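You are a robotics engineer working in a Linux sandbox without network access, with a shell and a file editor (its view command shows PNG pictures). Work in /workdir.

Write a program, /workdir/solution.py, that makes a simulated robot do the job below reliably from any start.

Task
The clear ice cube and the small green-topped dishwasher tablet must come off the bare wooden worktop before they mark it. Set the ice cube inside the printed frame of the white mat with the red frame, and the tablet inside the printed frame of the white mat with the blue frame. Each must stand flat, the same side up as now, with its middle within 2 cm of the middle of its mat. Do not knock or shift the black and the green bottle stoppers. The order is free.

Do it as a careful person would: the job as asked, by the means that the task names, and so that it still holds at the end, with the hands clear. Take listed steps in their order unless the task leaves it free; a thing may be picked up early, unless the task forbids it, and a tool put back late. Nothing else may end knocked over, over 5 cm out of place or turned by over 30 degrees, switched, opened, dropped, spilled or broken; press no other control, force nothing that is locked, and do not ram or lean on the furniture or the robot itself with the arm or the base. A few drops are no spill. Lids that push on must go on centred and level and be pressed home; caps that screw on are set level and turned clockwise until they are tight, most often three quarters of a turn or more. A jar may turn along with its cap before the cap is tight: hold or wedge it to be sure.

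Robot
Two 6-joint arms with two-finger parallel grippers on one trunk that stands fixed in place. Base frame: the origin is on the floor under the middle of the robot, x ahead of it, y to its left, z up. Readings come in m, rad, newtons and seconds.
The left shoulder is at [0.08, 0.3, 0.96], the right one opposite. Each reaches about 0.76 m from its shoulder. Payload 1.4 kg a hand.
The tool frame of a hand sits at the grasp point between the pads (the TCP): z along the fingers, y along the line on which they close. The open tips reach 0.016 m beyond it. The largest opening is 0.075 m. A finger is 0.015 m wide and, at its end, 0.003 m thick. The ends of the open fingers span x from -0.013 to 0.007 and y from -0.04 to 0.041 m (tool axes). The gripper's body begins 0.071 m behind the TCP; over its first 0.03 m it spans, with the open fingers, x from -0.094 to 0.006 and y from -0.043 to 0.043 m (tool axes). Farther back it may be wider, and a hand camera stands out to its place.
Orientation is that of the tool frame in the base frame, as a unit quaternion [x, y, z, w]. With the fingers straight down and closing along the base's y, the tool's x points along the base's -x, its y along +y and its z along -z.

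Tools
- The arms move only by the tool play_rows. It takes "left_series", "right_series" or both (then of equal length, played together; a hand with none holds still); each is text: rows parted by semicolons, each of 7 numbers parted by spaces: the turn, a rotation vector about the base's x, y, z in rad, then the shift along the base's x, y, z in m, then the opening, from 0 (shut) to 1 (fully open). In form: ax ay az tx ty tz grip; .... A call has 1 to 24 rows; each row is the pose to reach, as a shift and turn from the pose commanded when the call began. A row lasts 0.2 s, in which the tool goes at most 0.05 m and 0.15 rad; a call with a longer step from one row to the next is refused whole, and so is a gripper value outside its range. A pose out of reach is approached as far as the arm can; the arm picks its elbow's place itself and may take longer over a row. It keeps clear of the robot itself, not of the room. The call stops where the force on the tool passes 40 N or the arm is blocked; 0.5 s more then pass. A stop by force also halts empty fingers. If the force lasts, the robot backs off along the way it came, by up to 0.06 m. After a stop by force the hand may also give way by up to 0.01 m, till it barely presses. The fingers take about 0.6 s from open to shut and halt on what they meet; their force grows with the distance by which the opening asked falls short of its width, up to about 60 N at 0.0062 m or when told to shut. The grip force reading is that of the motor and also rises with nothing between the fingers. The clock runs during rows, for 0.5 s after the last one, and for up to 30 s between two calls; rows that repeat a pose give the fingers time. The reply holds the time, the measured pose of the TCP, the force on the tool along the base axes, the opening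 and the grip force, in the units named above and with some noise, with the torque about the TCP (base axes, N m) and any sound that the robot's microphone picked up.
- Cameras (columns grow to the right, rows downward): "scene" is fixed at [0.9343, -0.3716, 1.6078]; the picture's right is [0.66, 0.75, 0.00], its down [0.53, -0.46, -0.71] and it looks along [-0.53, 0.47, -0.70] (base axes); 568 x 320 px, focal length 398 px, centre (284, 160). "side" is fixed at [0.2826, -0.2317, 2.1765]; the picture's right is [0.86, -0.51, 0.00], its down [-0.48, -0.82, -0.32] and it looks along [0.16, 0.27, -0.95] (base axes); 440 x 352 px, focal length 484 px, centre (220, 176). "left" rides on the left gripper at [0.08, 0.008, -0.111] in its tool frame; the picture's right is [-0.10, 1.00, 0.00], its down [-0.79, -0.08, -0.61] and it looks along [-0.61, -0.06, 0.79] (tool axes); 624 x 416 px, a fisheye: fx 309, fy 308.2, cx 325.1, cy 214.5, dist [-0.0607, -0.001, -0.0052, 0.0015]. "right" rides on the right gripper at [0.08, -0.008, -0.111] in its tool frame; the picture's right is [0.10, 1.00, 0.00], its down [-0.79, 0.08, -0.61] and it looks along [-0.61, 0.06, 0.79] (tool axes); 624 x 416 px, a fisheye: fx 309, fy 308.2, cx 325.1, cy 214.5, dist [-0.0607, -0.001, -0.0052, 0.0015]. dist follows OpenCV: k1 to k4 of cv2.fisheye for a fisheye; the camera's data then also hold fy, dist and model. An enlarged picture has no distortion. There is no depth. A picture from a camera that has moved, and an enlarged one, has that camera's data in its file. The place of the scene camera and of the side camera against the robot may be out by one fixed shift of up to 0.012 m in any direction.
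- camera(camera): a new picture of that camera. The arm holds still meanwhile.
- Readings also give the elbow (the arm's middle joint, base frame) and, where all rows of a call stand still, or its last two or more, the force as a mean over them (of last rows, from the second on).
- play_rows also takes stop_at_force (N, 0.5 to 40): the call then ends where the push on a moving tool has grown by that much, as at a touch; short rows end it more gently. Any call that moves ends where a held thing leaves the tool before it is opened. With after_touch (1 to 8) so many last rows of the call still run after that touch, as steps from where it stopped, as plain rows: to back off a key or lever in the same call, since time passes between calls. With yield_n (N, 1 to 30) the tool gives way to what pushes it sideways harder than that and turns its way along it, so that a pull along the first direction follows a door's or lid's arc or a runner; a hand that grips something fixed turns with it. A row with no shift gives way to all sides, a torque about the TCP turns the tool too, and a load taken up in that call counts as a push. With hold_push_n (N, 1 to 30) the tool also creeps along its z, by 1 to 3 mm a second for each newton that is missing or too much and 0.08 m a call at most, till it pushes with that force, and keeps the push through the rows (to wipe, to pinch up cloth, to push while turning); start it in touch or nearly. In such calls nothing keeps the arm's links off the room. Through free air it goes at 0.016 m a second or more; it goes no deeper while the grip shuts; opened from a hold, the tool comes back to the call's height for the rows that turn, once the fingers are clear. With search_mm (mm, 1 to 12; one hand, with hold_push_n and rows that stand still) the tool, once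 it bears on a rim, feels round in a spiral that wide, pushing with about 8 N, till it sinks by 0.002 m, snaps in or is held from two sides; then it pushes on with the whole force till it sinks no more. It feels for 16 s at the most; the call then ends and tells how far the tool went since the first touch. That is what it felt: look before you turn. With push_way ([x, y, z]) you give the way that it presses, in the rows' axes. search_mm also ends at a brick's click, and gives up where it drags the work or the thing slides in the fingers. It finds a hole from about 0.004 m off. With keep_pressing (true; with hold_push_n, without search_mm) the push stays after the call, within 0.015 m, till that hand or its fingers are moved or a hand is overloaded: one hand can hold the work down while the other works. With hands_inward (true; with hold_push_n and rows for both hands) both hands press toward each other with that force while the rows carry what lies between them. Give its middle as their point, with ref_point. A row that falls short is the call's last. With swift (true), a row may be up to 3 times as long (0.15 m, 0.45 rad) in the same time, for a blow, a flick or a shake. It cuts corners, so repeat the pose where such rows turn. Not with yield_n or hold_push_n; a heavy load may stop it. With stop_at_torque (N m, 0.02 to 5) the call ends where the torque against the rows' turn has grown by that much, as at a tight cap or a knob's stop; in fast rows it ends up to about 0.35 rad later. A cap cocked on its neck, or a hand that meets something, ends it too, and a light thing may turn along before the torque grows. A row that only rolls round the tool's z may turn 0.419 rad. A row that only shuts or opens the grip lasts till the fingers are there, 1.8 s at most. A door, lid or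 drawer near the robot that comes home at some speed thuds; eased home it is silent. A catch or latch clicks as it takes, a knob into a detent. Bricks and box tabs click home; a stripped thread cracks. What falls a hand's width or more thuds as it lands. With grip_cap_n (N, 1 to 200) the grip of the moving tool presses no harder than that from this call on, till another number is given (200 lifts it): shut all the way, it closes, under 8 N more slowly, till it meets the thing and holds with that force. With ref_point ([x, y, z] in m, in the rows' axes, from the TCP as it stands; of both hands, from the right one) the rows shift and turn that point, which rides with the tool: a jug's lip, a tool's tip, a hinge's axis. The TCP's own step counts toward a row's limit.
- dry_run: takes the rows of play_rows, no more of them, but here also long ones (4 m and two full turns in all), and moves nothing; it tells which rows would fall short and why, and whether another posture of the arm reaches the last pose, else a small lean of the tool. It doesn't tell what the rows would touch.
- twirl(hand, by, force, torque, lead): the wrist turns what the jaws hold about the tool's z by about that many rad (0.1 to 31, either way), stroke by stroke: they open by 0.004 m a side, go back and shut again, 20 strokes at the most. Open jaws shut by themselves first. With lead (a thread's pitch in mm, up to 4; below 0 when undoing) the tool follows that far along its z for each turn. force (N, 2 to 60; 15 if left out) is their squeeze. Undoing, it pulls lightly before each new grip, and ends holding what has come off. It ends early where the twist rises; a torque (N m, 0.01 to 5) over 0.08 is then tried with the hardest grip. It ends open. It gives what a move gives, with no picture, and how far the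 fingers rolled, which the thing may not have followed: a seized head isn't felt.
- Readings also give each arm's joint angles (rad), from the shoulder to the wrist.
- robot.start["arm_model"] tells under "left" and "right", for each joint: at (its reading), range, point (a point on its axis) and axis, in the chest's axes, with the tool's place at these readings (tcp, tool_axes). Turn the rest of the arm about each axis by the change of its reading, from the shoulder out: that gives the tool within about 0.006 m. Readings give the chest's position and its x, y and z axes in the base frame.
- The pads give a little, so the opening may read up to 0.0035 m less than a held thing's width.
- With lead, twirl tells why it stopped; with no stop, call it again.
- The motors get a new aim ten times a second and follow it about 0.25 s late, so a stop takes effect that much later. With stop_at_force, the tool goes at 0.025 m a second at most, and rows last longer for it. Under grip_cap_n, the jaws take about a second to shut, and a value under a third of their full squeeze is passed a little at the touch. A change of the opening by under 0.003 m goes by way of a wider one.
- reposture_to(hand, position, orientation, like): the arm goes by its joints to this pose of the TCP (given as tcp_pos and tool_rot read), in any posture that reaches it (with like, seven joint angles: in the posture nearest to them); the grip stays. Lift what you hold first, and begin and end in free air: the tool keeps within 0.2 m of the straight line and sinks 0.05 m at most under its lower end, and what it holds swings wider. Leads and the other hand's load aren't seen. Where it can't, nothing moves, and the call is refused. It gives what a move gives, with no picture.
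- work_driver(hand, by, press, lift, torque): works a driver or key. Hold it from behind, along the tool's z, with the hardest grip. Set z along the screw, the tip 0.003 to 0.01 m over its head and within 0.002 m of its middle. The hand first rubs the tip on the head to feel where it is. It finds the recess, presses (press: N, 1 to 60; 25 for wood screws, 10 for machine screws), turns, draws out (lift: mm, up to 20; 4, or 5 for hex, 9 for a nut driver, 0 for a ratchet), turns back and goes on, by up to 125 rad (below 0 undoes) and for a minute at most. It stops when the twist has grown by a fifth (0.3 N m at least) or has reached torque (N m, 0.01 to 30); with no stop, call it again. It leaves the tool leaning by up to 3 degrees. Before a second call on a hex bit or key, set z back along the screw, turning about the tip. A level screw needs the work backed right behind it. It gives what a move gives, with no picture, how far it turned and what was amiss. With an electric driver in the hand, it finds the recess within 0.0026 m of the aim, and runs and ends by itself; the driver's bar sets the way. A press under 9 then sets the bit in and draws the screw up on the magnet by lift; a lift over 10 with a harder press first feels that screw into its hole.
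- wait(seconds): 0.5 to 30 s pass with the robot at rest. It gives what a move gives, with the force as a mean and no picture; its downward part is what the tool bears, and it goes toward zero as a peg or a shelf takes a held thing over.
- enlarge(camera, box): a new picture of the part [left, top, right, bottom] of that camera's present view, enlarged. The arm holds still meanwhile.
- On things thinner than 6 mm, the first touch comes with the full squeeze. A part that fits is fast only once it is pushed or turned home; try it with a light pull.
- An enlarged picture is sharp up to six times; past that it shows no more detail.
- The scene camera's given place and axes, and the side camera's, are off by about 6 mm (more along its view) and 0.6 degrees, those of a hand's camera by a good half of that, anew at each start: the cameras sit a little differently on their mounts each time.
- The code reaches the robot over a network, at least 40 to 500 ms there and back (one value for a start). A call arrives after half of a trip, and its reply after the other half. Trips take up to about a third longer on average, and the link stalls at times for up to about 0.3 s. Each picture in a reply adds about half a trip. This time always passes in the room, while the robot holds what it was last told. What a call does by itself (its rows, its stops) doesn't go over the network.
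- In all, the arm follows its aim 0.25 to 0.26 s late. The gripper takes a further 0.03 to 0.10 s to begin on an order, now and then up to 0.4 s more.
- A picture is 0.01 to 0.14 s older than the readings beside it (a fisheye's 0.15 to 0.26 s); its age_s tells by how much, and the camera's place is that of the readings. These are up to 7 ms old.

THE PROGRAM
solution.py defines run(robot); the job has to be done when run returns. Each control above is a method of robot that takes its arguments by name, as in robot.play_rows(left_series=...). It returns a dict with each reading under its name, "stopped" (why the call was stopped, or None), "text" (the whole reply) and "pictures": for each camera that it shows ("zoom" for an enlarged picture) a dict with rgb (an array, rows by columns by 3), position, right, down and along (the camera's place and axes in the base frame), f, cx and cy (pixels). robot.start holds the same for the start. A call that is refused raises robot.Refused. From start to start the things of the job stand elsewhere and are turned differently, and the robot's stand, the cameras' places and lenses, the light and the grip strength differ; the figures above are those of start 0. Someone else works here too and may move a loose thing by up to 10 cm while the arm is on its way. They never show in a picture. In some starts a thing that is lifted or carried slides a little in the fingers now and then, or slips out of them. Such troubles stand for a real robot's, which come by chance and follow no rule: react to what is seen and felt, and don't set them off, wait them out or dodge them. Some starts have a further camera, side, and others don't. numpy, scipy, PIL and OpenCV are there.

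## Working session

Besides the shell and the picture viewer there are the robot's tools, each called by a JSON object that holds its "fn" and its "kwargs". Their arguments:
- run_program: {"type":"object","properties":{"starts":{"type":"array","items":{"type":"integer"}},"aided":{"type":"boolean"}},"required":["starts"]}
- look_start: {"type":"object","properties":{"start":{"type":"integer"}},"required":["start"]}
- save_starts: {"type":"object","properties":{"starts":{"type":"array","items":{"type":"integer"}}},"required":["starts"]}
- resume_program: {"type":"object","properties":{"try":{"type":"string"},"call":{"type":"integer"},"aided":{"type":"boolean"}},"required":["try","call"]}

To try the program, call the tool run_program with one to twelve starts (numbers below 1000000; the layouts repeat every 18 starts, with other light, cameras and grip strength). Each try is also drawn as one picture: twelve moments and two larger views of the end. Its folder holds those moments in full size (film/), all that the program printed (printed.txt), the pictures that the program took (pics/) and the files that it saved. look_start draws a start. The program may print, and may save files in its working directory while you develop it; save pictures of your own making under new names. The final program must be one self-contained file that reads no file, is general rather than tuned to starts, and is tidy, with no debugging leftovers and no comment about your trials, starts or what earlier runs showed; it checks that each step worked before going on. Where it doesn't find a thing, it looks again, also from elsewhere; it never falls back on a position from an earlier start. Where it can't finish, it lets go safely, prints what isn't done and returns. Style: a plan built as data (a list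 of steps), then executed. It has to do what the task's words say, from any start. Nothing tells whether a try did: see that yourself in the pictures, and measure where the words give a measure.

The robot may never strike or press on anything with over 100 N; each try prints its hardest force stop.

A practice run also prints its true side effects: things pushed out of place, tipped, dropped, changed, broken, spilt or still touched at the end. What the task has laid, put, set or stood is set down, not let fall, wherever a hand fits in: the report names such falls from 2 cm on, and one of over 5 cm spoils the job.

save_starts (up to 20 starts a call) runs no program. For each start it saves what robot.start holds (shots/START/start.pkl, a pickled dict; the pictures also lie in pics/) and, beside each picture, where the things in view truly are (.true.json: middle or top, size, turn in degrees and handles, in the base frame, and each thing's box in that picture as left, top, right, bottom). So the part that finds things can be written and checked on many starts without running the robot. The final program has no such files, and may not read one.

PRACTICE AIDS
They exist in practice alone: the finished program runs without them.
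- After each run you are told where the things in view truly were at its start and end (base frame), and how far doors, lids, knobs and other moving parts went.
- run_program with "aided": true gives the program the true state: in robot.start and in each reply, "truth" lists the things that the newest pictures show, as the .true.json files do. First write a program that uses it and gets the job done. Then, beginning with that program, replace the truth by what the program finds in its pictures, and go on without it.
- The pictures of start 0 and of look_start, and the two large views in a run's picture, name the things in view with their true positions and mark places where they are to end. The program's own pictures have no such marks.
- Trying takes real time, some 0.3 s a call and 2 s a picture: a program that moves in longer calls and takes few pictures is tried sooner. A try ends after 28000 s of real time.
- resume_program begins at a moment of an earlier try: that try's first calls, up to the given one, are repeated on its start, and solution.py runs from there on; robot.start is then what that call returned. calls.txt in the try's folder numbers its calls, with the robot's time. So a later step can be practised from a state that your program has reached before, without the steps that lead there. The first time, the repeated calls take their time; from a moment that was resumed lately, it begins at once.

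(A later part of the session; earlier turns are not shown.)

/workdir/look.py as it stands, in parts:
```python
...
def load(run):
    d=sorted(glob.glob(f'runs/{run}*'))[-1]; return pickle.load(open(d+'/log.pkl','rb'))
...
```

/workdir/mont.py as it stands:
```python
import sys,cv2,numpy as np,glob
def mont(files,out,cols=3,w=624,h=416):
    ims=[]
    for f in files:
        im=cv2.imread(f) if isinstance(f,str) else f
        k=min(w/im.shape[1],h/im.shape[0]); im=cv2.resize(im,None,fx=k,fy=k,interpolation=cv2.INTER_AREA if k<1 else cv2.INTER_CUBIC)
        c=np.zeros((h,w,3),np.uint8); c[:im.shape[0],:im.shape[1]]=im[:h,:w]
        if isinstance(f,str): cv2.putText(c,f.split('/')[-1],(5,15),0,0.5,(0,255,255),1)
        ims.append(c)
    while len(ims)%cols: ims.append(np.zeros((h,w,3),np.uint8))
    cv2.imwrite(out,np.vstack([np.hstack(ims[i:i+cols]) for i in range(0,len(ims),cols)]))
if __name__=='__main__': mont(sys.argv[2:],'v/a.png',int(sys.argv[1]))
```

```bash
cd /workdir && cat src/g_plan.py
```

```text
# ---------------------------------------------------------------- choosing grips and routes

# The hand's lean, the height of its TCP over the thing's foot, and how far the thing's middle is ahead of it.
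Grip = namedtuple("Grip", "lean height ahead")
# Where a thing is to go: onto a mat, or to a spot (x, y, yaw) where the other hand takes it over.
Goal = namedtuple("Goal", "mat spot")
# `twist` is the hand's heading against the thing's yaw.
Choice = namedtuple("Choice", "cost grip twist opening")
QUARTERS = np.arange(4) * np.pi / 2
LOW_CARRY, HIGH_CARRY, LONGEST_LEG = 0.016, 0.047, 0.036
FINGER_HULL = np.r_[FINGER_FRONT, along_line(FINGER_FRONT, 1), FINGER_BACK[:3] + FINGER_FRONT[:3] * [0, 1, 0]]
HAND_BALLS = np.array([[*HAND_CAMERA, HAND_CAMERA_RADIUS + 0.004], [0.05, 0, -0.105, 0.016], [0.02, 0, -0.09, 0.016],
                       *([0.006, y, -0.063, 0.006] for y in np.linspace(-0.06, 0.06, 7)),
                       *([x, y, -0.086, 0.018] for x in (-0.08, -0.055, -0.03) for y in (-0.028, 0.028))])
# What lies too far to be worked on is drawn in with a fingertip, to this distance from the arm's base.
EASY_REACH, STROKE_LEAN = 0.67, 67 * DEG
LONGEST_DRAW, LONGEST_PUSH, RUN_UP = 0.05, 0.025, 0.007


class Load(namedtuple("Load", "name grip yaw width opening origin slide")):
    """A held thing with its grip as taken, its yaw against the hand's heading, the opening to let it go with,
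    where it was taken, and how far it has slid down since."""

    @property
    def depth(self):
        return np.abs(towards(self.yaw)[:2]) @ KINDS[self.name].half

    @property
    def overlap(self):
        """How far the fingertips reach down its sides."""
        return KINDS[self.name].height - self.slide - self.grip.height + tips_below(self.grip.lean)

    @property
    def corners(self):
        corners = box_corners(KINDS[self.name].half, -self.slide, KINDS[self.name].height) @ turn(self.yaw * UP).T
        return (corners + [self.grip.ahead, 0, -self.grip.height]) @ tool_frame(0.0, self.grip.lean)

    def foot(self, hand):
        return hand.tcp + self.grip.ahead * towards(heading_of(hand.frame)) - self.grip.height * UP

    def pose(self, hand):
        return np.array([*self.foot(hand)[:2], heading_of(hand.frame) + self.yaw])


def tips_below(lean):
    return 0.016 * np.cos(lean) + 0.007 * np.sin(lean)


def grips_for(name):
    """The grips that keep the fingertips and the hand's camera off the worktop, with their costs."""
    options = []
    for lean in np.arange(30, 61, 2) * DEG:
        tips, camera = tips_below(lean), HAND_CAMERA_RADIUS - HAND_CAMERA @ tool_frame(0.0, lean)[2]
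        height = max(tips + KINDS[name].height / 5, camera + 0.004)
        share = (height - tips) / KINDS[name].height
        if share < 0.56:
            cost = 0.3 * ((lean - 38 * DEG) / (15 * DEG)) ** 2 + 3 * (share - 0.2)
            options.append((cost, Grip(lean, height, 0.007 * np.sin(lean))))
    return options


def hand_at(grip, places, headings, level=0.0):
    """Poses of a hand that holds a thing at these places, `level` above the worktop."""
    tcp = on_worktop(places, grip.height + level) - grip.ahead * towards(headings)
    return Pose(tcp, np.broadcast_to(tool_frame(headings, grip.lean), tcp.shape + (3,)))


def raised(pose, height):
    """The pose lifted and drawn back a little, which needs no more reach."""
    return Pose(pose.tcp + height * (UP - 0.45 * ahead_of(pose.frame)), pose.frame)


def fingertip_at(point, heading, roll):
    """Pose of the open hand, rolled on its side where it reaches farthest, with its lower fingertip at the point."""
    frame = tool_frame(heading, STROKE_LEAN) @ turn(roll * UP)
    return Pose(point - frame @ [0.001, -np.sign(frame[2, 1]) * (FULL_OPENING / 2 + 0.002), 0.015], frame)


def clearance(pose, opening, obstacles, load=None):
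    """Least gap between the hand, with its load, and upright drums given as (x, y, radius, height)."""
    points = np.concatenate(on_fingers(FINGER_HULL, opening) + ([] if load is None else [load.corners]))
    balls = np.r_[np.c_[points, np.full(len(points), 0.002)], HAND_BALLS]
    middles, gap = in_base(pose, balls[:, :3]), np.ones(pose.tcp.shape[:-1])
    for x, y, radius, height in obstacles:
        beside = np.hypot(middles[..., 0] - x, middles[..., 1] - y) - radius
        gap = np.minimum(gap, (np.maximum(beside, middles[..., 2] - WORKTOP_Z - height) - balls[:, 3]).min(-1))
    return gap


def stance_cost(arm, pose, opening, obstacles):
    """How awkward it is to come down to a pose and leave it again; infinite where it can't be done."""
    reach = np.minimum(arm.spare_reach(pose), arm.spare_reach(raised(pose, LOW_CARRY)) + 0.002)
    gap = np.min([clearance(raised(pose, height), opening, obstacles) for height in (0, 0.015, 0.03)], 0)
    swing = wrap(heading_of(pose.frame) - arm.bearing(pose.tcp))
    cost = 0.8 * swing ** 2
    for room, ample, weight in ((reach, 0.03, 1), (reach, 0.012, 2), (gap, 0.025, 4)):
        cost = cost + weight * np.clip(1 - room / ample, 0, 1) ** 2
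    return np.where((reach > LEAST_REACH - 0.002) & (gap > 0.002) & (np.abs(swing) < 70 * DEG), cost, np.inf)


class Planner:
    """Chooses arms, grips and routes from what is believed now."""

    def __init__(self, belief, arms):
        self.belief, self.arms = belief, arms

    def obstacles(self, name):
        others = [other for other in self.belief.known if other != name and other not in MATS]
        return [(*self.belief[other][:2], size_of(other), KINDS[other].height + MAT_THICKNESS) for other in others]

    def over_worktop(self, places, margin):
        """Whether places lie among the things, where there is sure to be worktop."""
        rims = [self.belief[name][:2] + KINDS[name].half[1] * circle(12) for name in self.belief.known]
        hull = cv2.convexHull(np.float32(np.concatenate(rims)))
        return np.array([cv2.pointPolygonTest(hull, (float(x), float(y)), True) > margin for x, y in places])

    def pick_pose(self, name, grip, twist):
        pose = self.belief[name]
        return hand_at(grip, pose, pose[2] + twist, self.belief.level(name))

    def pick_choice(self, arm, name, grip, obstacles):
        """The best way to take the thing with this grip; the closing fingers square it up if need be."""
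        askew = np.array([0, -8, 8, -16, 16, -24, 24]) * DEG
        half, options = np.array(KINDS[name].half), []
        for quarter in QUARTERS:
            across = 2 * np.abs(towards(quarter + np.pi / 2)[:2]) @ half
            for room in (0.026, 0.016):
                opening = min(across + room, FULL_OPENING)
                costs = stance_cost(arm, self.pick_pose(name, grip, quarter + askew), opening, obstacles)
                costs += 0.07 * (askew / (8 * DEG)) ** 2 + 25 * (across - 2 * half[1])
                costs += 200 * np.maximum(0.024 - (opening - across - 2 * half[0] * np.abs(np.sin(askew))), 0) ** 1.2
                options.append(Choice(costs.min(), grip, quarter + askew[costs.argmin()], opening))
        return min(options, key=lambda choice: choice.cost)

    def place_choice(self, arm, goal, grip, opening, obstacles):
        """Cost and heading of the best way to set a thing down with this grip."""
        if goal.mat:
            headings = arm.bearing(self.belief[goal.mat]) + np.arange(-66, 67, 6) * DEG
        else:
            headings = wrap(goal.spot[2] + QUARTERS)
        poses, shortfalls = self.place_pose(arm, goal, grip, headings)
        costs = stance_cost(arm, poses, opening, obstacles) + 100 * shortfalls
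        return costs.min(), headings[costs.argmin()]

    def place_pose(self, arm, goal, grip, heading):
        """The hand's pose to set a thing down, and how far it stays short of the middle of a far mat."""
        if not goal.mat:
            return hand_at(grip, goal.spot, heading), 0.0
        pose = hand_at(grip, self.belief[goal.mat], heading, MAT_THICKNESS)
        shortfall = np.clip(0.012 - arm.spare_reach(pose), 0, 0.008)
        return Pose(pose.tcp - shortfall[..., None] * towards(arm.bearing(pose.tcp)), pose.frame), shortfall

    def choose(self, arm, name, goal):
        """The best grip with which this arm can both take the thing and set it down."""
        obstacles, options = self.obstacles(name), []
        for cost, grip in grips_for(name):
            choice = self.pick_choice(arm, name, grip, obstacles)
            if np.isfinite(choice.cost):
                cost += self.place_choice(arm, goal, grip, choice.opening, obstacles)[0]
            options.append(choice._replace(cost=choice.cost + cost))
        return min(options, key=lambda choice: choice.cost)

    def free_spots(self, name):
        steps = np.arange(-0.3, 0.31, 0.025)
        spots = (self.belief[name][:2] + self.belief[MAT_OF[name]][:2]) / 2 + grid(steps, steps).reshape(-1, 2)
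        for other in self.belief.known - {name}:
            spots = spots[np.linalg.norm(spots - self.belief[other][:2], axis=-1) > size_of(other) + 0.026]
        return spots[self.over_worktop(spots, 0.008)]

    def relays(self, name, goal):
        """Ways to move a thing in two goes, by a free spot on the worktop, as (cost, legs)."""
        spots, obstacles = self.free_spots(name), self.obstacles(name)
        headings = np.arange(-90, 90, 15) * DEG
        opening = 2 * KINDS[name].half[0] + 0.026
        firsts, seconds = [], []
        for arm in self.arms.values() if len(spots) else ():
            first = second = np.full((len(spots), 6), np.inf)
            for cost, grip in grips_for(name)[::2]:
                at_spot = cost + stance_cost(arm, hand_at(grip, spots[:, None], headings), opening, obstacles)
                at_spot = at_spot.reshape(-1, 2, 6).min(1)
                first = np.minimum(first, at_spot + self.pick_choice(arm, name, grip, obstacles).cost)
                second = np.minimum(second, at_spot + self.place_choice(arm, goal, grip, opening, obstacles)[0])
            firsts.append((arm, first))
            seconds.append((arm, second))
        for (giver, first), (taker, second) in product(firsts, seconds):
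            spot, heading = np.unravel_index(np.argmin(first + second), first.shape)
            stop = Goal(None, np.array([*spots[spot], headings[heading]]))
            yield np.min(first + second) + 2.0, [(giver, stop), (taker, goal)]

    def legs(self, name):
        """The cheapest way to get a thing onto its mat: its cost, and the arm and goal of each leg."""
        goal = Goal(MAT_OF[name], None)
        ways = [(self.choose(arm, name, goal).cost, [(arm, goal)]) for arm in self.arms.values()]
        if min(cost for cost, _ in ways) > 3.0:
            ways += self.relays(name, goal)
        return min(ways, key=lambda way: way[0])

    def nearer_arm(self, name):
        return min(self.arms.values(), key=lambda arm: apart(arm.base, self.belief[name]))

    def is_far(self, name):
        return apart(self.nearer_arm(name).base, self.belief[name]) > EASY_REACH + 0.01

    def nearer_place(self, name):
        arm, pose = self.nearer_arm(name), self.belief[name]
        return np.array([*(arm.base + EASY_REACH * towards(arm.bearing(pose)))[:2], pose[2]])

    def stroke(self, arm, name, end):
        """The hand's pose at the start of a stroke that slides a thing towards `end`, and the way from there.

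        The fingertip pushes a thing away by its edge, and draws it nearer by bearing on its top.
        """
        place, heading = self.belief[name], arm.bearing(self.belief[name])
        forward, distance = unit(on_worktop(end) - on_worktop(place)), apart(end, place)
        to_edge = 1 / np.max(np.abs(forward @ turn(place[2] * UP))[:2] / KINDS[name].half)
        if forward @ towards(heading) > 0:
            touch, way = on_worktop(place) - (to_edge + RUN_UP) * forward, (RUN_UP + min(distance, LONGEST_PUSH)) * forward
        else:
            touch, way = on_worktop(place, KINDS[name].height), min(1.5 * distance, LONGEST_DRAW) * forward
        obstacles, options = self.obstacles(name), []
        beside = [obstacle for obstacle in obstacles if apart(obstacle, place) > KINDS[name].half[0]]
        for roll in (-np.pi / 2, np.pi / 2):
            wanted = fingertip_at(touch, heading, roll)
            pose = arm.within_reach(wanted, 0.006)
            along = Pose(pose.tcp + np.outer(np.linspace(0, 1, 5), way), pose.frame)
            gap = min(clearance(pose, FULL_OPENING, obstacles), clearance(along, FULL_OPENING, beside).min())
            if gap > 0.003 and apart(pose.tcp, wanted.tcp) < to_edge - 0.003:
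                options.append((gap, pose))
        if not options or any(apart(other, place + way) < other[2] + size_of(name) - 0.008 for other in beside):
            raise Setback(f"no fingertip can slide the {name}")
        return max(options, key=lambda option: option[0])[1], way

    def route(self, arm, end):
        """Poses by which to carry the load to above its end pose: low and round what is in the way, or over it.

        The first one is straight above or below the hand.
        """
        start, obstacles = arm.pose, self.obstacles(arm.load.name)
        shares = np.linspace(0, 1, 25)
        headings = heading_of(start.frame) + shares * wrap(heading_of(end.frame) - heading_of(start.frame))
        frames = tool_frame(headings, arm.load.grip.lean)
        routes = []
        for lift, swerve in product((LOW_CARRY, HIGH_CARRY), np.arange(-0.09, 0.1, 0.03)):
            last = raised(end, lift + arm.load.slide).tcp
            first = np.array([*start.tcp[:2], last[2]])
            bow = swerve * np.sin(np.pi * shares)[:, None] * unit(np.cross(UP, last - first))
            poses = arm.within_reach(Pose(first + shares[:, None] * (last - first) + bow, frames))
            gaps = clearance(poses, arm.width, obstacles, arm.load)
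            wanted = np.minimum(0.016 if lift == LOW_CARRY else 0.008, np.interp(shares, [0, 0.2, 0.8, 1], [gaps[0], 0.02, 0.02, gaps[-1]]))
            cost = 600 * np.max(wanted - gaps).clip(0) + 8 * abs(swerve) + 1.5 * (lift == HIGH_CARRY)
            cost += 3 * (abs(swerve) > 0.01 and not self.over_worktop(poses.tcp[:, :2], -0.015).all())
            routes.append((cost, poses))
        poses = min(routes, key=lambda route: route[0])[1]
        length = np.linalg.norm(np.diff(poses.tcp, axis=0), axis=-1).sum()
        stops = np.linspace(0, 24, int(length / LONGEST_LEG) + 2).round().astype(int)
        return [Pose(poses.tcp[stop], poses.frame[stop]) for stop in stops]
```

```bash
cd /workdir && cat src/h_job.py; cat src/z_dev.py
```

```text
# ---------------------------------------------------------------- the job

Step = namedtuple("Step", "action arguments")
TRAVEL_Z = WORKTOP_Z + 0.09
GRIP_FORCE = 20
WELL_PLACED, PLACED = 0.012, 0.017
MOST_PLANS, MOST_LEGS, MOST_STROKES = 20, 30, 10
PRESS_DEPTH = 0.016
# Heights and turns from which the hand looks at a thing, one after the other until it is seen.
HOVERS = [(0.085, 0.0), (0.085, 0.0), (0.065, 18 * DEG), (0.11, -18 * DEG), (0.085, 0.0)]
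ONLOOKER = Grip(45 * DEG, 0.025, 0.01)
# Reaches and outward headings from which a hand looks over the worktop, clear of what stands at its ends.
LOOK_OUTS = [(0.42, -30 * DEG), (0.27, 10 * DEG)]


class Job:
    """Makes plans and carries out their steps."""

    def __init__(self, robot):
        self.belief = Belief()
        self.arms = {side: Arm(robot, side, self.belief) for side in ("left", "right")}
        self.eyes = Eyes(robot, self.belief, self.arms)
        self.planner = Planner(self.belief, self.arms)
        self.out, self.homes, self.approaches, self.placings = set(), {}, Counter(), Counter()
        self.choice, self.heading = None, None

    def in_place(self, name):
        """Whether a thing is on the middle of its mat; the first try has to be well within what is asked."""
        mat, tolerance = MAT_OF[name], WELL_PLACED if self.placings[name] < 2 else PLACED
        return {name, mat} <= self.belief.known and apart(self.belief[name], self.belief[mat]) < tolerance

    def plan(self):
        """The steps that remain to be done, each chosen for how things will stand by then."""
        names = [name for name, mat in MAT_OF.items() if {name, mat} <= self.belief.known]
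        waiting, steps = [name for name in names if not self.in_place(name)], []
        planner, drawn = Planner(deepcopy(self.belief), self.arms), set(self.homes)
        for name in [name for name in waiting if np.isinf(planner.legs(name)[0])]:
            for thing in filter(planner.is_far, (name, MAT_OF[name])):
                steps.append(Step(self.draw_in, (thing,)))
                planner.belief.place(thing, planner.nearer_place(thing), 0.01)
                drawn.add(thing)
        while waiting:
            ways = {name: planner.legs(name) for name in waiting}
            name = min(waiting, key=lambda name: ways[name][0] + (name == TABLET) + 3 * (self.approaches[name] // 3))
            waiting.remove(name)
            cost, legs = ways[name]
            if np.isinf(cost):
                steps += [Step(self.size_up, (thing,)) for thing in (name, MAT_OF[name])]
                continue
            for arm, goal in legs:
                steps += [Step(action, (arm, name, goal))
                          for action in (self.approach, self.pick_up, self.carry, self.set_down, self.inspect)]
            planner.belief.place(name, planner.belief[MAT_OF[name]], 0.01)
        steps += [Step(self.push_back, (mat,)) for mat in MATS if mat in drawn & self.belief.known]
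        return steps + [Step(self.clear_hands, ())] + [Step(self.review, (name,)) for name in names]

    def survey(self):
        """Finds the things with the fixed cameras, and what they don't show with the hands' cameras."""
        self.eyes.survey(self.eyes.fixed)
        for arm, (reach, outward) in product(self.arms.values(), LOOK_OUTS):
            if SOUGHT <= self.belief.known:
                return
            self.bring_out(arm)
            heading = outward * np.sign(arm.base[1])
            arm.move(Pose(on_worktop(arm.base + reach * towards(heading), 0.15), tool_frame(heading, 15 * DEG)))
            self.eyes.look(arm)
            self.eyes.survey([arm.side])
        if NEEDED - self.belief.known:
            self.clear_hands()
            self.eyes.mistakes.clear()
            self.eyes.survey(self.eyes.fixed)

    def rise(self, arm):
        """Lifts the hand to where it can travel over everything."""
        pose = arm.pose
        if pose.tcp[2] < TRAVEL_Z - 0.015:
            lift = TRAVEL_Z - pose.tcp[2]
            arm.move(Pose(pose.tcp + min(lift, 0.04) * UP - 0.01 * ahead_of(pose.frame), pose.frame), 0.012)
            if lift > 0.05:
                arm.move(raised(arm.pose, TRAVEL_Z - arm.pose.tcp[2]))

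    def park(self, arm):
        self.rise(arm)
        arm.move(Pose(np.array([arm.base[0] + 0.25, arm.base[1], TRAVEL_Z + 0.02]), tool_frame(0.0, 10 * DEG)))
        self.out.remove(arm)

    def clear_hands(self):
        for arm in list(self.out):
            self.park(arm)

    def bring_out(self, arm):
        for other in self.out - {arm}:
            self.park(other)
        self.out.add(arm)
        self.rise(arm)

    def look_closely(self, arm, name, stance):
        """Looks at a thing from above the pose that stance() gives, and from elsewhere until it is seen."""
        self.bring_out(arm)
        arm.opening = FULL_OPENING
        for height, swing in HOVERS:
            pose = stance()
            arm.move(raised(Pose(pose.tcp, turn(swing * UP) @ pose.frame), height))
            if self.eyes.look(arm, [name]).get(name) and apart(stance().tcp, pose.tcp) < 0.04:
                return
        self.eyes.mistakes.append((name, self.belief[name]))
        self.belief.known.discard(name)
        raise Setback(f"the hand's camera doesn't show the {name}")

    def approach(self, arm, name, goal):
        """Brings the open hand over the thing, and chooses the grip from what the hand's camera shows."""
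        def stance():
            self.choice = self.planner.choose(arm, name, goal)
            if not np.isfinite(self.choice.cost):
                raise Setback(f"the {arm.side} arm can't move the {name}")
            return self.planner.pick_pose(name, self.choice.grip, self.choice.twist)

        self.approaches[name] += 1
        self.look_closely(arm, name, stance)
        arm.settle(raised(stance(), HOVERS[0][0]), 0.012, pace=0.03, tries=1)

    def pick_up(self, arm, name, goal):
        """Comes down round the thing, looking on the way, grips it and lifts it."""
        _, grip, twist, opening = self.choice
        arm.opening, expected = opening, self.belief[name]
        for lift, needed in ((KINDS[name].height + 0.012, {name}), (0.006, set())):
            arm.settle(raised(self.planner.pick_pose(name, grip, twist), lift), 0.004, tries=3)
            if needed - set(self.eyes.look(arm, needed)) or apart(self.belief[name], expected) > 0.015:
                raise Setback(f"the {name} is not where it was")
            pose = self.planner.pick_pose(name, grip, twist)
            if clearance(pose, opening, self.planner.obstacles(name)) < 0.001:
                raise Setback(f"something is in the way of the {name}")
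        if arm.settle(pose, 0.0022, pace=0.005) > 0.006:
            raise Setback(f"the hand doesn't get down to the {name}")

        arm.set_opening(0.0, grip_cap_n=GRIP_FORCE)
        pose, origin, quarter = arm.pose, self.belief[name], round(twist / (np.pi / 2))
        if not -0.005 < arm.width - 2 * KINDS[name].half[1 - quarter % 2] < 0.003:
            arm.set_opening(opening)
            raise Setback(f"the fingers did not close squarely on the {name}")
        foot = on_worktop(origin, self.belief.level(name))
        heading = heading_of(pose.frame)
        grip = Grip(np.arccos(-pose.frame[2, 2]), pose.tcp[2] - foot[2], (foot - pose.tcp) @ towards(heading))
        arm.load = Load(name, grip, -quarter * np.pi / 2, arm.width, opening, np.array([*origin[:2], heading]), 0.0)
        self.belief.known.discard(name)
        arm.settle(raised(arm.pose, LOW_CARRY), 0.006, pace=0.006, tries=2)

    @staticmethod
    def check_hold(arm):
        if arm.width < arm.load.width - 0.006:
            raise Setback(f"the {arm.load.name} slipped out of the fingers")

    def watch_load(self, arm, needed=()):
        """Follows how the load sits in the fingers, and looks round. Returns what `Eyes.look` does."""
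        self.check_hold(arm)
        view = self.eyes.view(arm.side)
        slide = max(self.eyes.slide(arm, view), 0.0)
        if abs(slide - arm.load.slide) > 0.003:
            arm.load = arm.load._replace(slide=slide)
            if arm.load.overlap < 0.35 * KINDS[arm.load.name].height and self.approaches[arm.load.name] < 8:
                raise Setback(f"the {arm.load.name} has slid to the fingertips")
        return self.eyes.look(arm, needed, view)

    def end_pose(self, arm, goal):
        return self.planner.place_pose(arm, goal, arm.load.grip, self.heading)[0]

    def carry(self, arm, name, goal):
        """Takes the load to just above its goal in short legs, and follows the mat if that has been moved."""
        self.watch_load(arm)
        for _ in range(MOST_LEGS):
            cost, self.heading = self.planner.place_choice(arm, goal, arm.load.grip, arm.load.opening, self.planner.obstacles(name))
            if not np.isfinite(cost):
                raise Setback(f"the {name} can't be set down as it is held")
            end = self.end_pose(arm, goal)
            level, stop, *later_stops = self.planner.route(arm, end)
            if not -0.012 < level.tcp[2] - arm.pose.tcp[2] < 0.006:
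                arm.settle(level, 0.006, pace=0.008, tries=2)
            arm.move(stop, 0.012)
            seen = self.watch_load(arm)
            if not later_stops and goal.mat and goal.mat not in seen:
                arm.move(raised(stop, 0.02), 0.008)
                self.watch_load(arm, [goal.mat])
            if not later_stops and apart(self.end_pose(arm, goal).tcp, end.tcp) < 0.015:
                return
        raise Setback(f"the {name} does not get to its place")

    def set_down(self, arm, name, goal):
        pose = self.end_pose(arm, goal)
        arm.settle(raised(pose, 0.008 + arm.load.slide), 0.003, pace=0.008, tries=3)
        self.placings[name] += bool(goal.mat)
        self.lower(arm, pose)

    def lower(self, arm, pose):
        """Brings the load down until it stands, and lets it go; the soft arm gives way to one that has slid."""
        self.check_hold(arm)
        slide = arm.load.slide
        arm.settle(Pose(pose.tcp + (slide / 2 - 0.002) * UP, pose.frame), 0.002, pace=0.004, tries=1)
        height = arm.pose.tcp[2] - pose.tcp[2]
        if height > 0.003 and not 0.003 < slide < height + 0.003:
            arm.move(Pose(arm.pose.tcp - min(height, max(slide, 0.004)) * UP, pose.frame), 0.004)
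        self.check_hold(arm)
        self.let_go(arm, 0.005)

    def let_go(self, arm, doubt):
        load, arm.load = arm.load, None
        self.belief.place(load.name, load.pose(arm.pose), doubt)
        room = clearance(arm.pose, load.opening, self.planner.obstacles(load.name))
        arm.set_opening(load.opening if room > 0.002 else load.width + 0.008)

    def inspect(self, arm, name, goal):
        """Lifts the hand off the thing and checks that it stands where it should."""
        self.rise(arm)
        if name not in self.eyes.look(arm, [name]):
            raise Setback(f"the {name} is not seen where it was set down")
        if goal.mat and not self.in_place(name):
            raise Setback(f"the {name} is off the middle of its mat")

    def size_up(self, name):
        """Looks at a thing with the nearer hand's camera. Returns that arm."""
        arm = self.planner.nearer_arm(name)
        self.look_closely(arm, name, lambda: hand_at(ONLOOKER, self.belief[name], arm.bearing(self.belief[name])))
        return arm

    def slide_to(self, arm, name, end, tolerance):
        """Presses a fingertip on a thing and slides it over the worktop, stroke by stroke."""
        self.look_closely(arm, name, lambda: self.planner.stroke(arm, name, end)[0])
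        for _ in range(MOST_STROKES):
            for lift in (0.03, 0.01):
                arm.settle(raised(self.planner.stroke(arm, name, end)[0], lift), 0.004, tries=3)
                if name not in self.eyes.look(arm, [name]):
                    raise Setback(f"no camera shows the {name}")
            pose, way = self.planner.stroke(arm, name, end)
            arm.move(Pose(pose.tcp - PRESS_DEPTH * UP, turn(3 * DEG * np.cross(UP, ahead_of(pose.frame))) @ pose.frame), 0.005)
            pressing = arm.pose
            arm.move(Pose(pressing.tcp + way, pressing.frame), 0.005)
            self.belief.shift(name, (arm.pose.tcp - pressing.tcp) * [0.6, 0.6, 0], [0.012, 0.012, 6 * DEG])
            arm.move(Pose(arm.pose.tcp + (PRESS_DEPTH + 0.012) * UP, pose.frame), 0.008)
            if name in self.eyes.look(arm, [name]) and apart(self.belief[name], end) < tolerance:
                return self.rise(arm)
        raise Setback(f"the {name} doesn't follow the fingertip")

    def draw_in(self, name):
        """Draws a thing or a mat nearer if it is too far away to be worked on."""
        arm = self.size_up(name)
        self.homes.setdefault(name, self.belief[name])
        if self.planner.is_far(name):
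            self.slide_to(arm, name, self.planner.nearer_place(name), 0.008)

    def push_back(self, mat):
        """Returns a mat that was drawn in to its place."""
        if apart(self.belief[mat], self.homes[mat]) > 0.03:
            self.slide_to(self.size_up(mat), mat, self.homes[mat], 0.02)

    def review(self, name):
        """Checks, with the hands clear, that the thing still stands on its mat."""
        for camera in self.eyes.fixed:
            view = self.eyes.close_up(self.eyes.view(camera), on_worktop(self.belief[name]), 0.08)
            if all(self.belief.in_view(view, thing) and self.belief.track(view, thing) for thing in (MAT_OF[name], name)):
                break
        else:
            self.size_up(name)
            self.clear_hands()
        if not self.in_place(name):
            raise Setback(f"the {name} is not on the {MAT_OF[name]}")

    def put_aside(self, arm):
        """Frees the hand: what it still holds is set down, where it is or else where it was taken."""
        load = arm.load
        try:
            self.check_hold(arm)
            place = load.pose(arm.pose)
            pose = hand_at(load.grip, place, heading_of(arm.pose.frame))
            if clearance(pose, load.width + 0.008, self.planner.obstacles(load.name), load) > 0.001:
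                self.lower(arm, pose)
            else:
                self.carry(arm, load.name, Goal(None, load.origin))
                self.set_down(arm, load.name, Goal(None, load.origin))
        except Setback:
            if arm.load:
                self.let_go(arm, 0.02)
                self.belief.loosen(load.name, [0, 0, 30 * DEG])
        self.rise(arm)
        self.eyes.look(arm, [load.name])

    def return_mats(self):
        for mat in self.belief.known & set(self.homes) & set(MATS):
            self.push_back(mat)

    def free_hands(self):
        for arm in self.out:
            if arm.load:
                self.put_aside(arm)

    def work(self):
        """One plan, made and carried out; a setback ends it early."""
        self.free_hands()
        if NEEDED - self.belief.known:
            self.survey()
        for step in self.plan():
            step.action(*step.arguments)


def attempt(action):
    try:
        action()
        return True
    except Setback as setback:
        print(f"Setback: {setback}.")
        return False


def run(robot):
    job, plans_ended = Job(robot), 0
    for _ in range(MOST_PLANS):
        if attempt(job.work):
            plans_ended += 1
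            if plans_ended == 3 or all(map(job.in_place, MAT_OF)):
                break
    for action in (job.free_hands, job.return_mats, job.clear_hands) * 2:
        attempt(action)
    for name, mat in MAT_OF.items():
        print(f"The {name} stands on the {mat}." if job.in_place(name) else f"Not done: the {name} is not on the {mat}.")


# ================================================================ development wrapper
import pickle as _pickle, copy as _copy, time as _time, traceback as _tb
_LOG = open("dev.txt", "w"); _LOOKS = []
def _p(*a):
    print(*a, file=_LOG); _LOG.flush()
def _f(v, k=1e3, d=1): return "[" + " ".join(f"{x*k:.{d}f}" for x in np.ravel(v)) + "]"
def _wrap(cls, name, after=None, before=None):
    old = getattr(cls, name)
    def new(self, *a, **k):
        if before: before(self, *a, **k)
        r = old(self, *a, **k)
        if after: after(self, r, *a, **k)
        return r
    new.__name__ = name
    setattr(cls, name, new)
class _Robot:
    def __init__(s, robot, side):
        s.r = robot; s.start = dict(robot.start); s.Refused = robot.Refused; s.truth = robot.start.get("truth"); s.calls = []; s.t = 0
        if not side: s.start["pictures"] = {k: v for k, v in robot.start["pictures"].items() if k != "side"}
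    def __getattr__(s, n):
        def call(**k):
            r = getattr(s.r, n)(**k); s.calls.append((n, k, r)); s.truth = r.get("truth") or s.truth; s.t = r.get("time", s.t)
            return r
        return call
def _err(b, name):
    tr = [t for t in (_R.truth or []) if t["name"].split()[-1] == name.replace("stopper ", "stopper\n").split("\n")[0].split()[-1]]
    if not tr: return _f(b[name][:2], 1e3, 0) + f"{b[name][2]/DEG:.0f}"
    t = min(tr, key=lambda t: apart(t["centre"], b[name])); per = KINDS[name].period
    return _f(b[name][:2] - t["centre"][:2]) + (f"{wrap(b[name][2]-t['yaw']*DEG, per)/DEG:.0f}" if per else "")
_old_fuse = Belief.fuse
def _fuse(self, view, name, seen, least):
    ok = _old_fuse(self, view, name, seen, least)
    sc = match(view, outline(name, self[name], view.eye), np.zeros((1, 3)), 0.6, 0.45)[0]
    _LOOKS.append((len(_R.calls) - 1, view.camera, name, ok, self[name], view.eye.copy(), view.axes.copy(), view.size.copy(), view.focal.copy()))
    _BUF.append(f"{name[:4]+name[-1]}{'' if ok else '!REJ'}{'*' if least == 0 else ''} {sc:.2f} {_err(self, name)}")
    return ok
Belief.fuse = _fuse; _BUF = []
def _flush(tag):
    _p(f"    {tag} #{len(_R.calls)}: " + "; ".join(_BUF)); _BUF.clear()
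_wrap(Belief, "track", after=lambda s, r, view, name: r or _BUF.append(f"{name[:5]} MISSED"))
_wrap(Eyes, "look", after=lambda s, r, arm, *a: _flush(f"look e={_f(s.belief[arm.side][:3])}{_f(s.belief[arm.side][3:], 1/DEG)}"),
      before=lambda s, arm, *a: _STATES.append((len(_R.calls), _copy.deepcopy(s.belief), arm.side, arm.readings, arm.load, arm.mount_error, arm.mount_score, a[:1])))
_STATES = []
def _truth(name):
    tr = [t for t in (_R.truth or []) if t["name"].split()[-1] == name.split()[-1]]
    return tr[0] if tr else None
def _slide(s, r, arm, view):
    t = _truth(arm.load.name); foot = arm.load.foot(arm.pose); x = ""
    if t:
        d = np.array(t["centre"]) - foot - KINDS[arm.load.name].height / 2 * UP
        x = f" true {_f(-d[2])} ah {_f(d @ towards(heading_of(arm.pose.frame)))} tilt {t.get('tilt')} z {(t['centre'][2]-WORKTOP_Z-KINDS[arm.load.name].height/2)*1e3:.0f}"
    _p(f"    slide #{len(_R.calls)} {None if r is None else _f(r)} was {arm.load.slide*1e3:.0f} lift {(foot[2]-WORKTOP_Z)*1e3:.0f}{x} f{arm.readings[arm.side+'_gripper_force']}")
_wrap(Eyes, "slide", after=_slide)
_wrap(Eyes, "survey", after=lambda s, r, *a: _flush("survey"))
_wrap(Arm, "check_mount", after=lambda s, r, *a: _p(f"    mount {_f(s.mount_error)} {s.mount_score:.2f}"))
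_wrap(Arm, "move", after=lambda s, r, pose, *a, **k: _p(f"      t{_R.t:.0f} move->{_f(pose.tcp - [0, 0, WORKTOP_Z], 1e3, 0)} miss {_f(s.way_to(pose)[3:])}{_f(s.way_to(pose)[:3], 1/DEG)} F{_f(s.readings[s.side+'_ft_force'], 1, 0)} w{s.width*1e3:.1f} r{s.spare_reach(s.pose)*1e3:.0f} {s.readings['stopped'] or ''}{'SHORT' if 'out of reach' in s.readings['text'] else ''}"))
_wrap(Arm, "set_opening", after=lambda s, r, *a, **k: _p(f"      grip w{s.width*1e3:.1f} f{s.readings[s.side+'_gripper_force']} z{(s.pose.tcp[2]-WORKTOP_Z)*1e3:.1f} F{_f(s.readings[s.side+'_ft_force'], 1, 0)}"))
for _n in [n for n, v in vars(Job).items() if callable(v) and not n.startswith("_") and n in ("approach", "pick_up", "carry", "set_down", "inspect", "put_aside", "park", "survey", "draw_mat", "return_mat", "look_out", "review", "size_up", "draw_in", "push_back")]:
    _wrap(Job, _n, before=lambda s, *a, _n=_n, **k: _p(f"{_n} {[getattr(x, 'side', x if isinstance(x, str) else '') for x in a]}" + (f" cost {s.choice.cost:.2f} lean {s.choice.grip.lean/DEG:.0f} h {s.choice.grip.height*1e3:.0f} ah {s.choice.grip.ahead*1e3:.0f} tw {s.choice.twist/DEG:.0f} op {s.choice.opening*1e3:.0f}" if _n == "pick_up" else "")))
_old_init = Setback.__init__
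def _sb(self, *a): _old_init(self, *a); _p("SETBACK", *a)
Setback.__init__ = _sb
_run = run
def run(robot):
    global _R
    _R = _Robot(robot, side=_SIDE(robot)); t = _time.process_time()
    try:
        _run(_R)
    except Exception:
        _p(_tb.format_exc()); raise
    finally:
        _p(f"END t={_R.t} calls={len(_R.calls)} cpu={_time.process_time()-t:.0f}")
        plain = lambda b: (b.slots, b.mean, b.spread, b.known)
        _pickle.dump(dict(start=_R.start, calls=_R.calls, looks=_LOOKS, states=[(s[0], plain(s[1]), s[2], s[3], s[4] and [tuple(x) if isinstance(x, tuple) else x for x in s[4]], *s[5:]) for s in _STATES]), open("log.pkl", "wb"))
def _SIDE(robot):
    return int(round(robot.start["pictures"]["scene"]["f"] * 10)) % 2 == 0
```

```bash
cd /workdir && ls runs | tail -15 && grep -n -B6 -A22 "#67" runs/018_start107/dev.txt | cut -c1-220; echo ------; grep -n -B8 -A10 "#48" runs/018_start101/dev.txt | cut -c1-220; cat look.py; cat ed.py
```

```text
017_start7
017_start8
017_start9
018_start100
018_start101
018_start102
018_start103
018_start104
018_start105
018_start106
018_start107
018_start108
018_start109
018_start110
018_start112
46-      t85 move->[560 16 107] miss [1.0 -0.2 -6.1][-0.1 0.8 0.2] F[-5 4 -3] w75.0 r14 
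47-pick_up ['left', 'ice cube', ''] cost 0.65 lean 48 h 22 ah 5 tw -8 op 58
48-      t87 move->[575 20 66] miss [0.7 -0.2 -15.0][0.7 1.3 -0.1] F[0 -0 2] w58.3 r24 
49-      t89 move->[575 20 66] miss [0.2 0.5 7.1][-0.4 -0.5 0.1] F[-6 3 -1] w58.3 r25 
50-      t91 move->[575 20 66] miss [0.4 -0.2 5.6][-0.2 -0.8 -0.0] F[-1 1 -3] w58.3 r24 
51-    mount [0.1 -2.8 -0.1] 0.65
52:    look e=[4.9 -12.2 -5.9][-2.0 -1.8 0.8] #67: red-t 0.04 [1.8 4.1]0; stopp MISSED; stop2 0.89 [2.4 7.4]; ice e!REJ 0.00 [1.8 5.3]3; ice c MISSED; ice e* 0.80 [-7.1 1.5]-3
53-      t95 move->[581 25 28] miss [1.4 -0.1 -1.9][-0.2 -0.0 -0.0] F[3 -3 0] w58.3 r42 
54-    mount [0.1 -2.8 0.3] 0.68
55-    look e=[3.8 -9.3 -7.9][-1.5 -1.9 0.3] #70: red-t 0.65 [0.4 3.2]1; stop2 0.58 [2.4 6.9]; ice e 0.91 [-7.2 3.6]-5
56-      t98 move->[584 28 22] miss [0.3 -1.4 -0.2][0.3 0.2 -0.1] F[5 -3 2] w58.3 r45 
57-      grip w31.8 f16.3 z22.7 F[4 -2 2]
58-      t105 move->[575 28 39] miss [1.2 -1.7 5.7][-0.5 -0.7 -0.1] F[-5 2 -3] w32.5 r45 
59-      t107 move->[575 28 39] miss [-1.2 1.7 -0.5][0.2 0.4 -0.2] F[8 -4 1] w31.4 r44 
60-carry ['left', 'ice cube', '']
61-    slide #77 [10.0] was 0 lift 16 true [9.5] ah [9.2] tilt 3 z 7 f16.1
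62-    look e=[2.8 -5.9 -6.9][-1.1 -2.2 -0.0] #77: red-t 0.68 [0.2 3.5]0; stop2 0.59 [2.3 6.9]
63-      t110 move->[578 29 51] miss [2.0 -0.4 1.1][-0.3 -0.4 0.1] F[1 0 -0] w31.4 r36 
64-      t112 move->[563 59 51] miss [0.7 0.0 5.7][-0.3 -0.9 0.2] F[5 -4 -0] w31.4 r65 
65-    slide #81 [10.0] was 10 lift 22 true [9.3] ah [7.2] tilt 1 z 13 f16.2
66-    look e=[1.9 -3.8 -9.0][-0.0 -2.9 -1.0] #81: tablt 0.79 [3.7 1.1]1; red-t 0.96 [0.1 4.0]0; stop2 0.75 [2.1 7.1]
67-      t116 move->[547 89 51] miss [2.2 -0.5 1.6][-0.0 -0.3 0.4] F[5 -4 -1] w31.4 r94 
68-    slide #84 [10.0] was 10 lift 26 true [12.4] ah [8.2] tilt 1 z 14 f16.1
69-    look e=[2.4 -2.6 -9.9][-0.2 -3.3 -0.9] #84: tablt 0.81 [4.3 1.5]0; red-t 0.97 [-0.2 4.8]1; stop2 0.87 [1.9 7.8]
70-      t119 move->[530 120 51] miss [0.8 -0.2 2.5][0.0 -0.8 0.1] F[4 -2 -0] w31.4 r117 
71-    slide #87 [8.0] was 10 lift 26 true [12.5] ah [9.3] tilt 2 z 13 f16.2
72-    look e=[2.7 -2.7 -10.3][-0.4 -3.5 -0.7] #87: tablt 0.79 [4.7 1.5]0; red-t 0.91 [0.2 4.7]1; stop2 0.87 [2.0 7.5]
73-      t122 move->[515 149 51] miss [-0.7 0.4 -0.2][0.1 0.2 0.1] F[4 -2 0] w31.4 r138 
74-    slide #90 [9.5] was 10 lift 28 true [12.1] ah [9.8] tilt 2 z 16 f15.9
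------
40-    mount [4.8 -4.0 4.2] 0.68
41-    look e=[2.7 1.3 1.3][0.0 1.7 1.8] #42: tablt 0.85 [-1.6 -0.4]2; bluet 0.96 [-5.2 -1.8]1; stop1 0.98 [-0.4 -1.6]; stop2 0.73 [-0.6 1.4]
42-approach ['left', 'ice cube', '']
43-      t74 move->[687 182 106] miss [-2.2 2.2 -5.0][0.2 0.8 0.2] F[10 -2 3] w74.7 r10 
44-    mount [4.4 -4.0 4.7] 0.80
45-    look e=[1.4 -0.9 1.0][0.0 1.8 1.2] #45: stop1 0.97 [0.4 -1.1]; stop2 0.91 [0.9 2.6]; ice e 0.98 [-0.7 0.0]-0
46-pick_up ['left', 'ice cube', ''] cost 0.89 lean 54 h 21 ah 6 tw 270 op 58
47-      t79 move->[704 178 65] miss [-0.9 -0.4 0.8][-0.2 0.1 -0.1] F[-15 2 -3] w62.9 r14 
48:    look e=[1.2 0.1 0.7][0.1 1.8 1.2] #48: stop1 0.99 [0.3 -1.0]; stop2 0.75 [1.6 2.8]; ice e 0.90 [15.3 -4.0]-1
49-SETBACK the ice cube is not where it was
50-approach ['left', 'tablet', '']
51-      t84 move->[695 182 90] miss [-0.3 -0.2 3.3][-0.1 -0.2 -0.1] F[-2 -0 -2] w58.4 r13 
52-      t87 move->[534 63 105] miss [-1.9 3.2 -1.2][0.3 0.3 0.1] F[4 -3 1] w74.9 r58 
53-    look e=[2.9 1.2 0.9][-0.0 1.7 1.7] #51: tablt 0.86 [-2.6 -1.3]2; bluet 0.94 [-2.6 -2.0]1; stop1 0.98 [-0.5 -0.1]; stop2 0.82 [2.1 3.6]
54-pick_up ['left', 'tablet', ''] cost 0.13 lean 46 h 19 ah 5 tw 0 op 53
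55-      t92 move->[561 57 47] miss [-0.7 1.3 -0.1][0.0 0.1 0.3] F[5 -3 3] w53.9 r73 
56-    look e=[3.0 -0.0 0.5][0.0 1.6 1.5] #53: tablt 0.88 [-1.5 -1.4]2; bluet 0.73 [-2.4 -1.8]1
57-      t95 move->[571 55 25] miss [-0.0 -0.4 -0.3][0.1 0.0 -0.2] F[-4 1 1] w53.9 r73 
58-    look e=[3.2 0.5 0.6][0.0 1.6 1.6] #55: tablt 0.87 [-1.1 -2.1]2
"""python3 look.py RUN call [call...]: pictures of these calls (1-based as in dev.txt #n; takes the pictures of the look ending there)"""
import sys,pickle,glob
from sol import *
import sol
from mont import mont
def load(run):
    d=sorted(glob.glob(f'runs/{run}*'))[-1]; return pickle.load(open(d+'/log.pkl','rb'))
def restore(L,st):
    class R: pass
    r=R(); r.start=L['start']; j=Job(r); b=j.belief
    b.slots,b.mean,b.spread,b.known=st[1][0],st[1][1].copy(),st[1][2].copy(),set(st[1][3])
    arm=j.arms[st[2]]; arm.readings=st[3]; arm.mount_error,arm.mount_score=st[5],st[6]
    if st[4]: arm.load=Load(st[4][0],Grip(*st[4][1]),*(list(st[4][2:])+[0.0])[:5])
    return j,arm,r
def draw(L,i,marks=True):
    n,k,r=L['calls'][i]; p=list(r['pictures'].values())[0]; cam=k['camera']
    im=p['rgb'][:,:,::-1].copy()
    sts=[s for s in L['states'] if s[0]<=i]
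    if cam in('left','right') and sts and marks:
        j,arm,_=restore(L,sts[-1]); v=arm.view(p)
        cs,_=cv2.findContours(v.hidden,cv2.RETR_LIST,cv2.CHAIN_APPROX_NONE); cv2.drawContours(im,cs,-1,(0,140,255),1)
        for name in j.belief.known:
            for e in outline(name,j.belief[name],v.eye):
                for q in np.clip(v.project(e.points),-9999,9999): cv2.circle(im,(int(q[0]),int(q[1])),1,(255,0,255),-1)
    v=View(p,cam)
    for l in L['looks'] if marks else ():
        if l[1]==cam and i<=l[0]<=i+12 and abs(l[8][0]-v.focal[0])<1e-3 and np.linalg.norm(l[5]-v.eye)<0.04 and not any(c[0]=='play_rows' for c in L['calls'][i:l[0]]):
            v2=View(p,cam); v2.eye,v2.axes=l[5],l[6]
            for e in outline(l[2],l[4],v2.eye):
                for q in np.clip(v2.project(e.points),-9999,9999): cv2.circle(im,(int(q[0]),int(q[1])),1,(255,255,0) if l[3] else (0,0,255),-1)
    cv2.putText(im,f'{i+1} {cam}',(5,15),0,0.5,(0,255,255),1)
    return im
if __name__=='__main__':
    L=load(sys.argv[1]); ims=[]
    for a in sys.argv[2:]:
        ims.append(draw(L,abs(int(a))-1,int(a)>0))
    mont(ims,'v/a.png',min(len(ims),3 if len(ims)>4 else 2),*((520,347) if len(ims)>4 else (624,416)))
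def sub(f,a,b,n=1):
    f=f if '/' in f or f.startswith(('t_','look')) else __import__('glob').glob(f'/workdir/src/{f}_*.py')[0]
    s=open(f).read(); assert a in s,(f,a); open(f,'w').write(s.replace(a,b,n))
```

```bash
cd /workdir && sed -n 38,52p runs/018_start107/dev.txt | cut -c1-220; python3 - <<'E'
import pickle
L=pickle.load(open('/workdir/runs/018_start107/log.pkl','rb'))
for i in range(55,71):
    n,k,r=L['calls'][i]; print(i+1,n,k.get('camera'),k.get('box'))
print([s[0] for s in L['states']])
E
PYTHONPATH=. python3 look.py 018_start107 63 64 65 66
```

```text
park ['right']
      t66 move->[571 2 90] miss [-0.9 0.7 2.6][0.1 -0.1 0.2] F[6 2 2] w0.1 r40 
      t70 move->[310 -300 110] miss [0.5 2.0 -2.9][0.1 -0.3 0.7] F[2 1 0] w0.1 r128 
      t72 move->[394 303 22] miss [1.6 -0.2 1.5][-0.0 -0.5 -0.0] F[0 0 -2] w75.0 r98 
      t74 move->[395 302 90] miss [-1.0 -0.2 -5.5][-0.1 0.9 0.1] F[-4 1 -3] w75.0 r-1000 
      t79 move->[559 46 108] miss [-2.6 -1.0 -0.4][-0.2 -0.2 -0.3] F[-7 3 -3] w75.0 r14 
    mount [0.2 -2.8 -0.5] 0.59
    look e=[-2.8 -6.1 -3.0][-2.4 -2.3 1.3] #61: tablt 0.95 [3.9 -3.7]1; bluet 0.56 [5.1 -3.2]0; stop1 0.82 [7.0 -4.5]; stop2 0.91 [6.6 1.2]; ice e 0.81 [4.1 -1.2]2
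      t85 move->[560 16 107] miss [1.0 -0.2 -6.1][-0.1 0.8 0.2] F[-5 4 -3] w75.0 r14 
pick_up ['left', 'ice cube', ''] cost 0.65 lean 48 h 22 ah 5 tw -8 op 58
      t87 move->[575 20 66] miss [0.7 -0.2 -15.0][0.7 1.3 -0.1] F[0 -0 2] w58.3 r24 
      t89 move->[575 20 66] miss [0.2 0.5 7.1][-0.4 -0.5 0.1] F[-6 3 -1] w58.3 r25 
      t91 move->[575 20 66] miss [0.4 -0.2 5.6][-0.2 -0.8 -0.0] F[-1 1 -3] w58.3 r24 
    mount [0.1 -2.8 -0.1] 0.65
    look e=[4.9 -12.2 -5.9][-2.0 -1.8 0.8] #67: red-t 0.04 [1.8 4.1]0; stopp MISSED; stop2 0.89 [2.4 7.4]; ice e!REJ 0.00 [1.8 5.3]3; ice c MISSED; ice e* 0.80 [-7.1 1.5]-3
56 play_rows None None
57 play_rows None None
58 play_rows None None
59 play_rows None None
60 camera left None
61 enlarge left [146, 0, 496, 233]
62 play_rows None None
63 play_rows None None
64 play_rows None None
65 play_rows None None
66 camera left None
67 enlarge left [215, 48, 461, 212]
68 play_rows None None
69 camera left None
70 enlarge left [182, 81, 478, 278]
71 play_rows None None
[25, 28, 31, 41, 45, 49, 52, 59, 65, 68, 77, 81, 84, 87, 90, 97, 101, 105, 108, 116, 119, 125, 129, 131, 133, 139, 141, 143, 145, 147, 153]Traceback (most recent call last):
  File "/workdir/look.py", line 3, in <module>
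    from sol import *
  File "/workdir/sol.py", line 8, in <module>
    import cv2
ModuleNotFoundError: No module named 'cv2'
```

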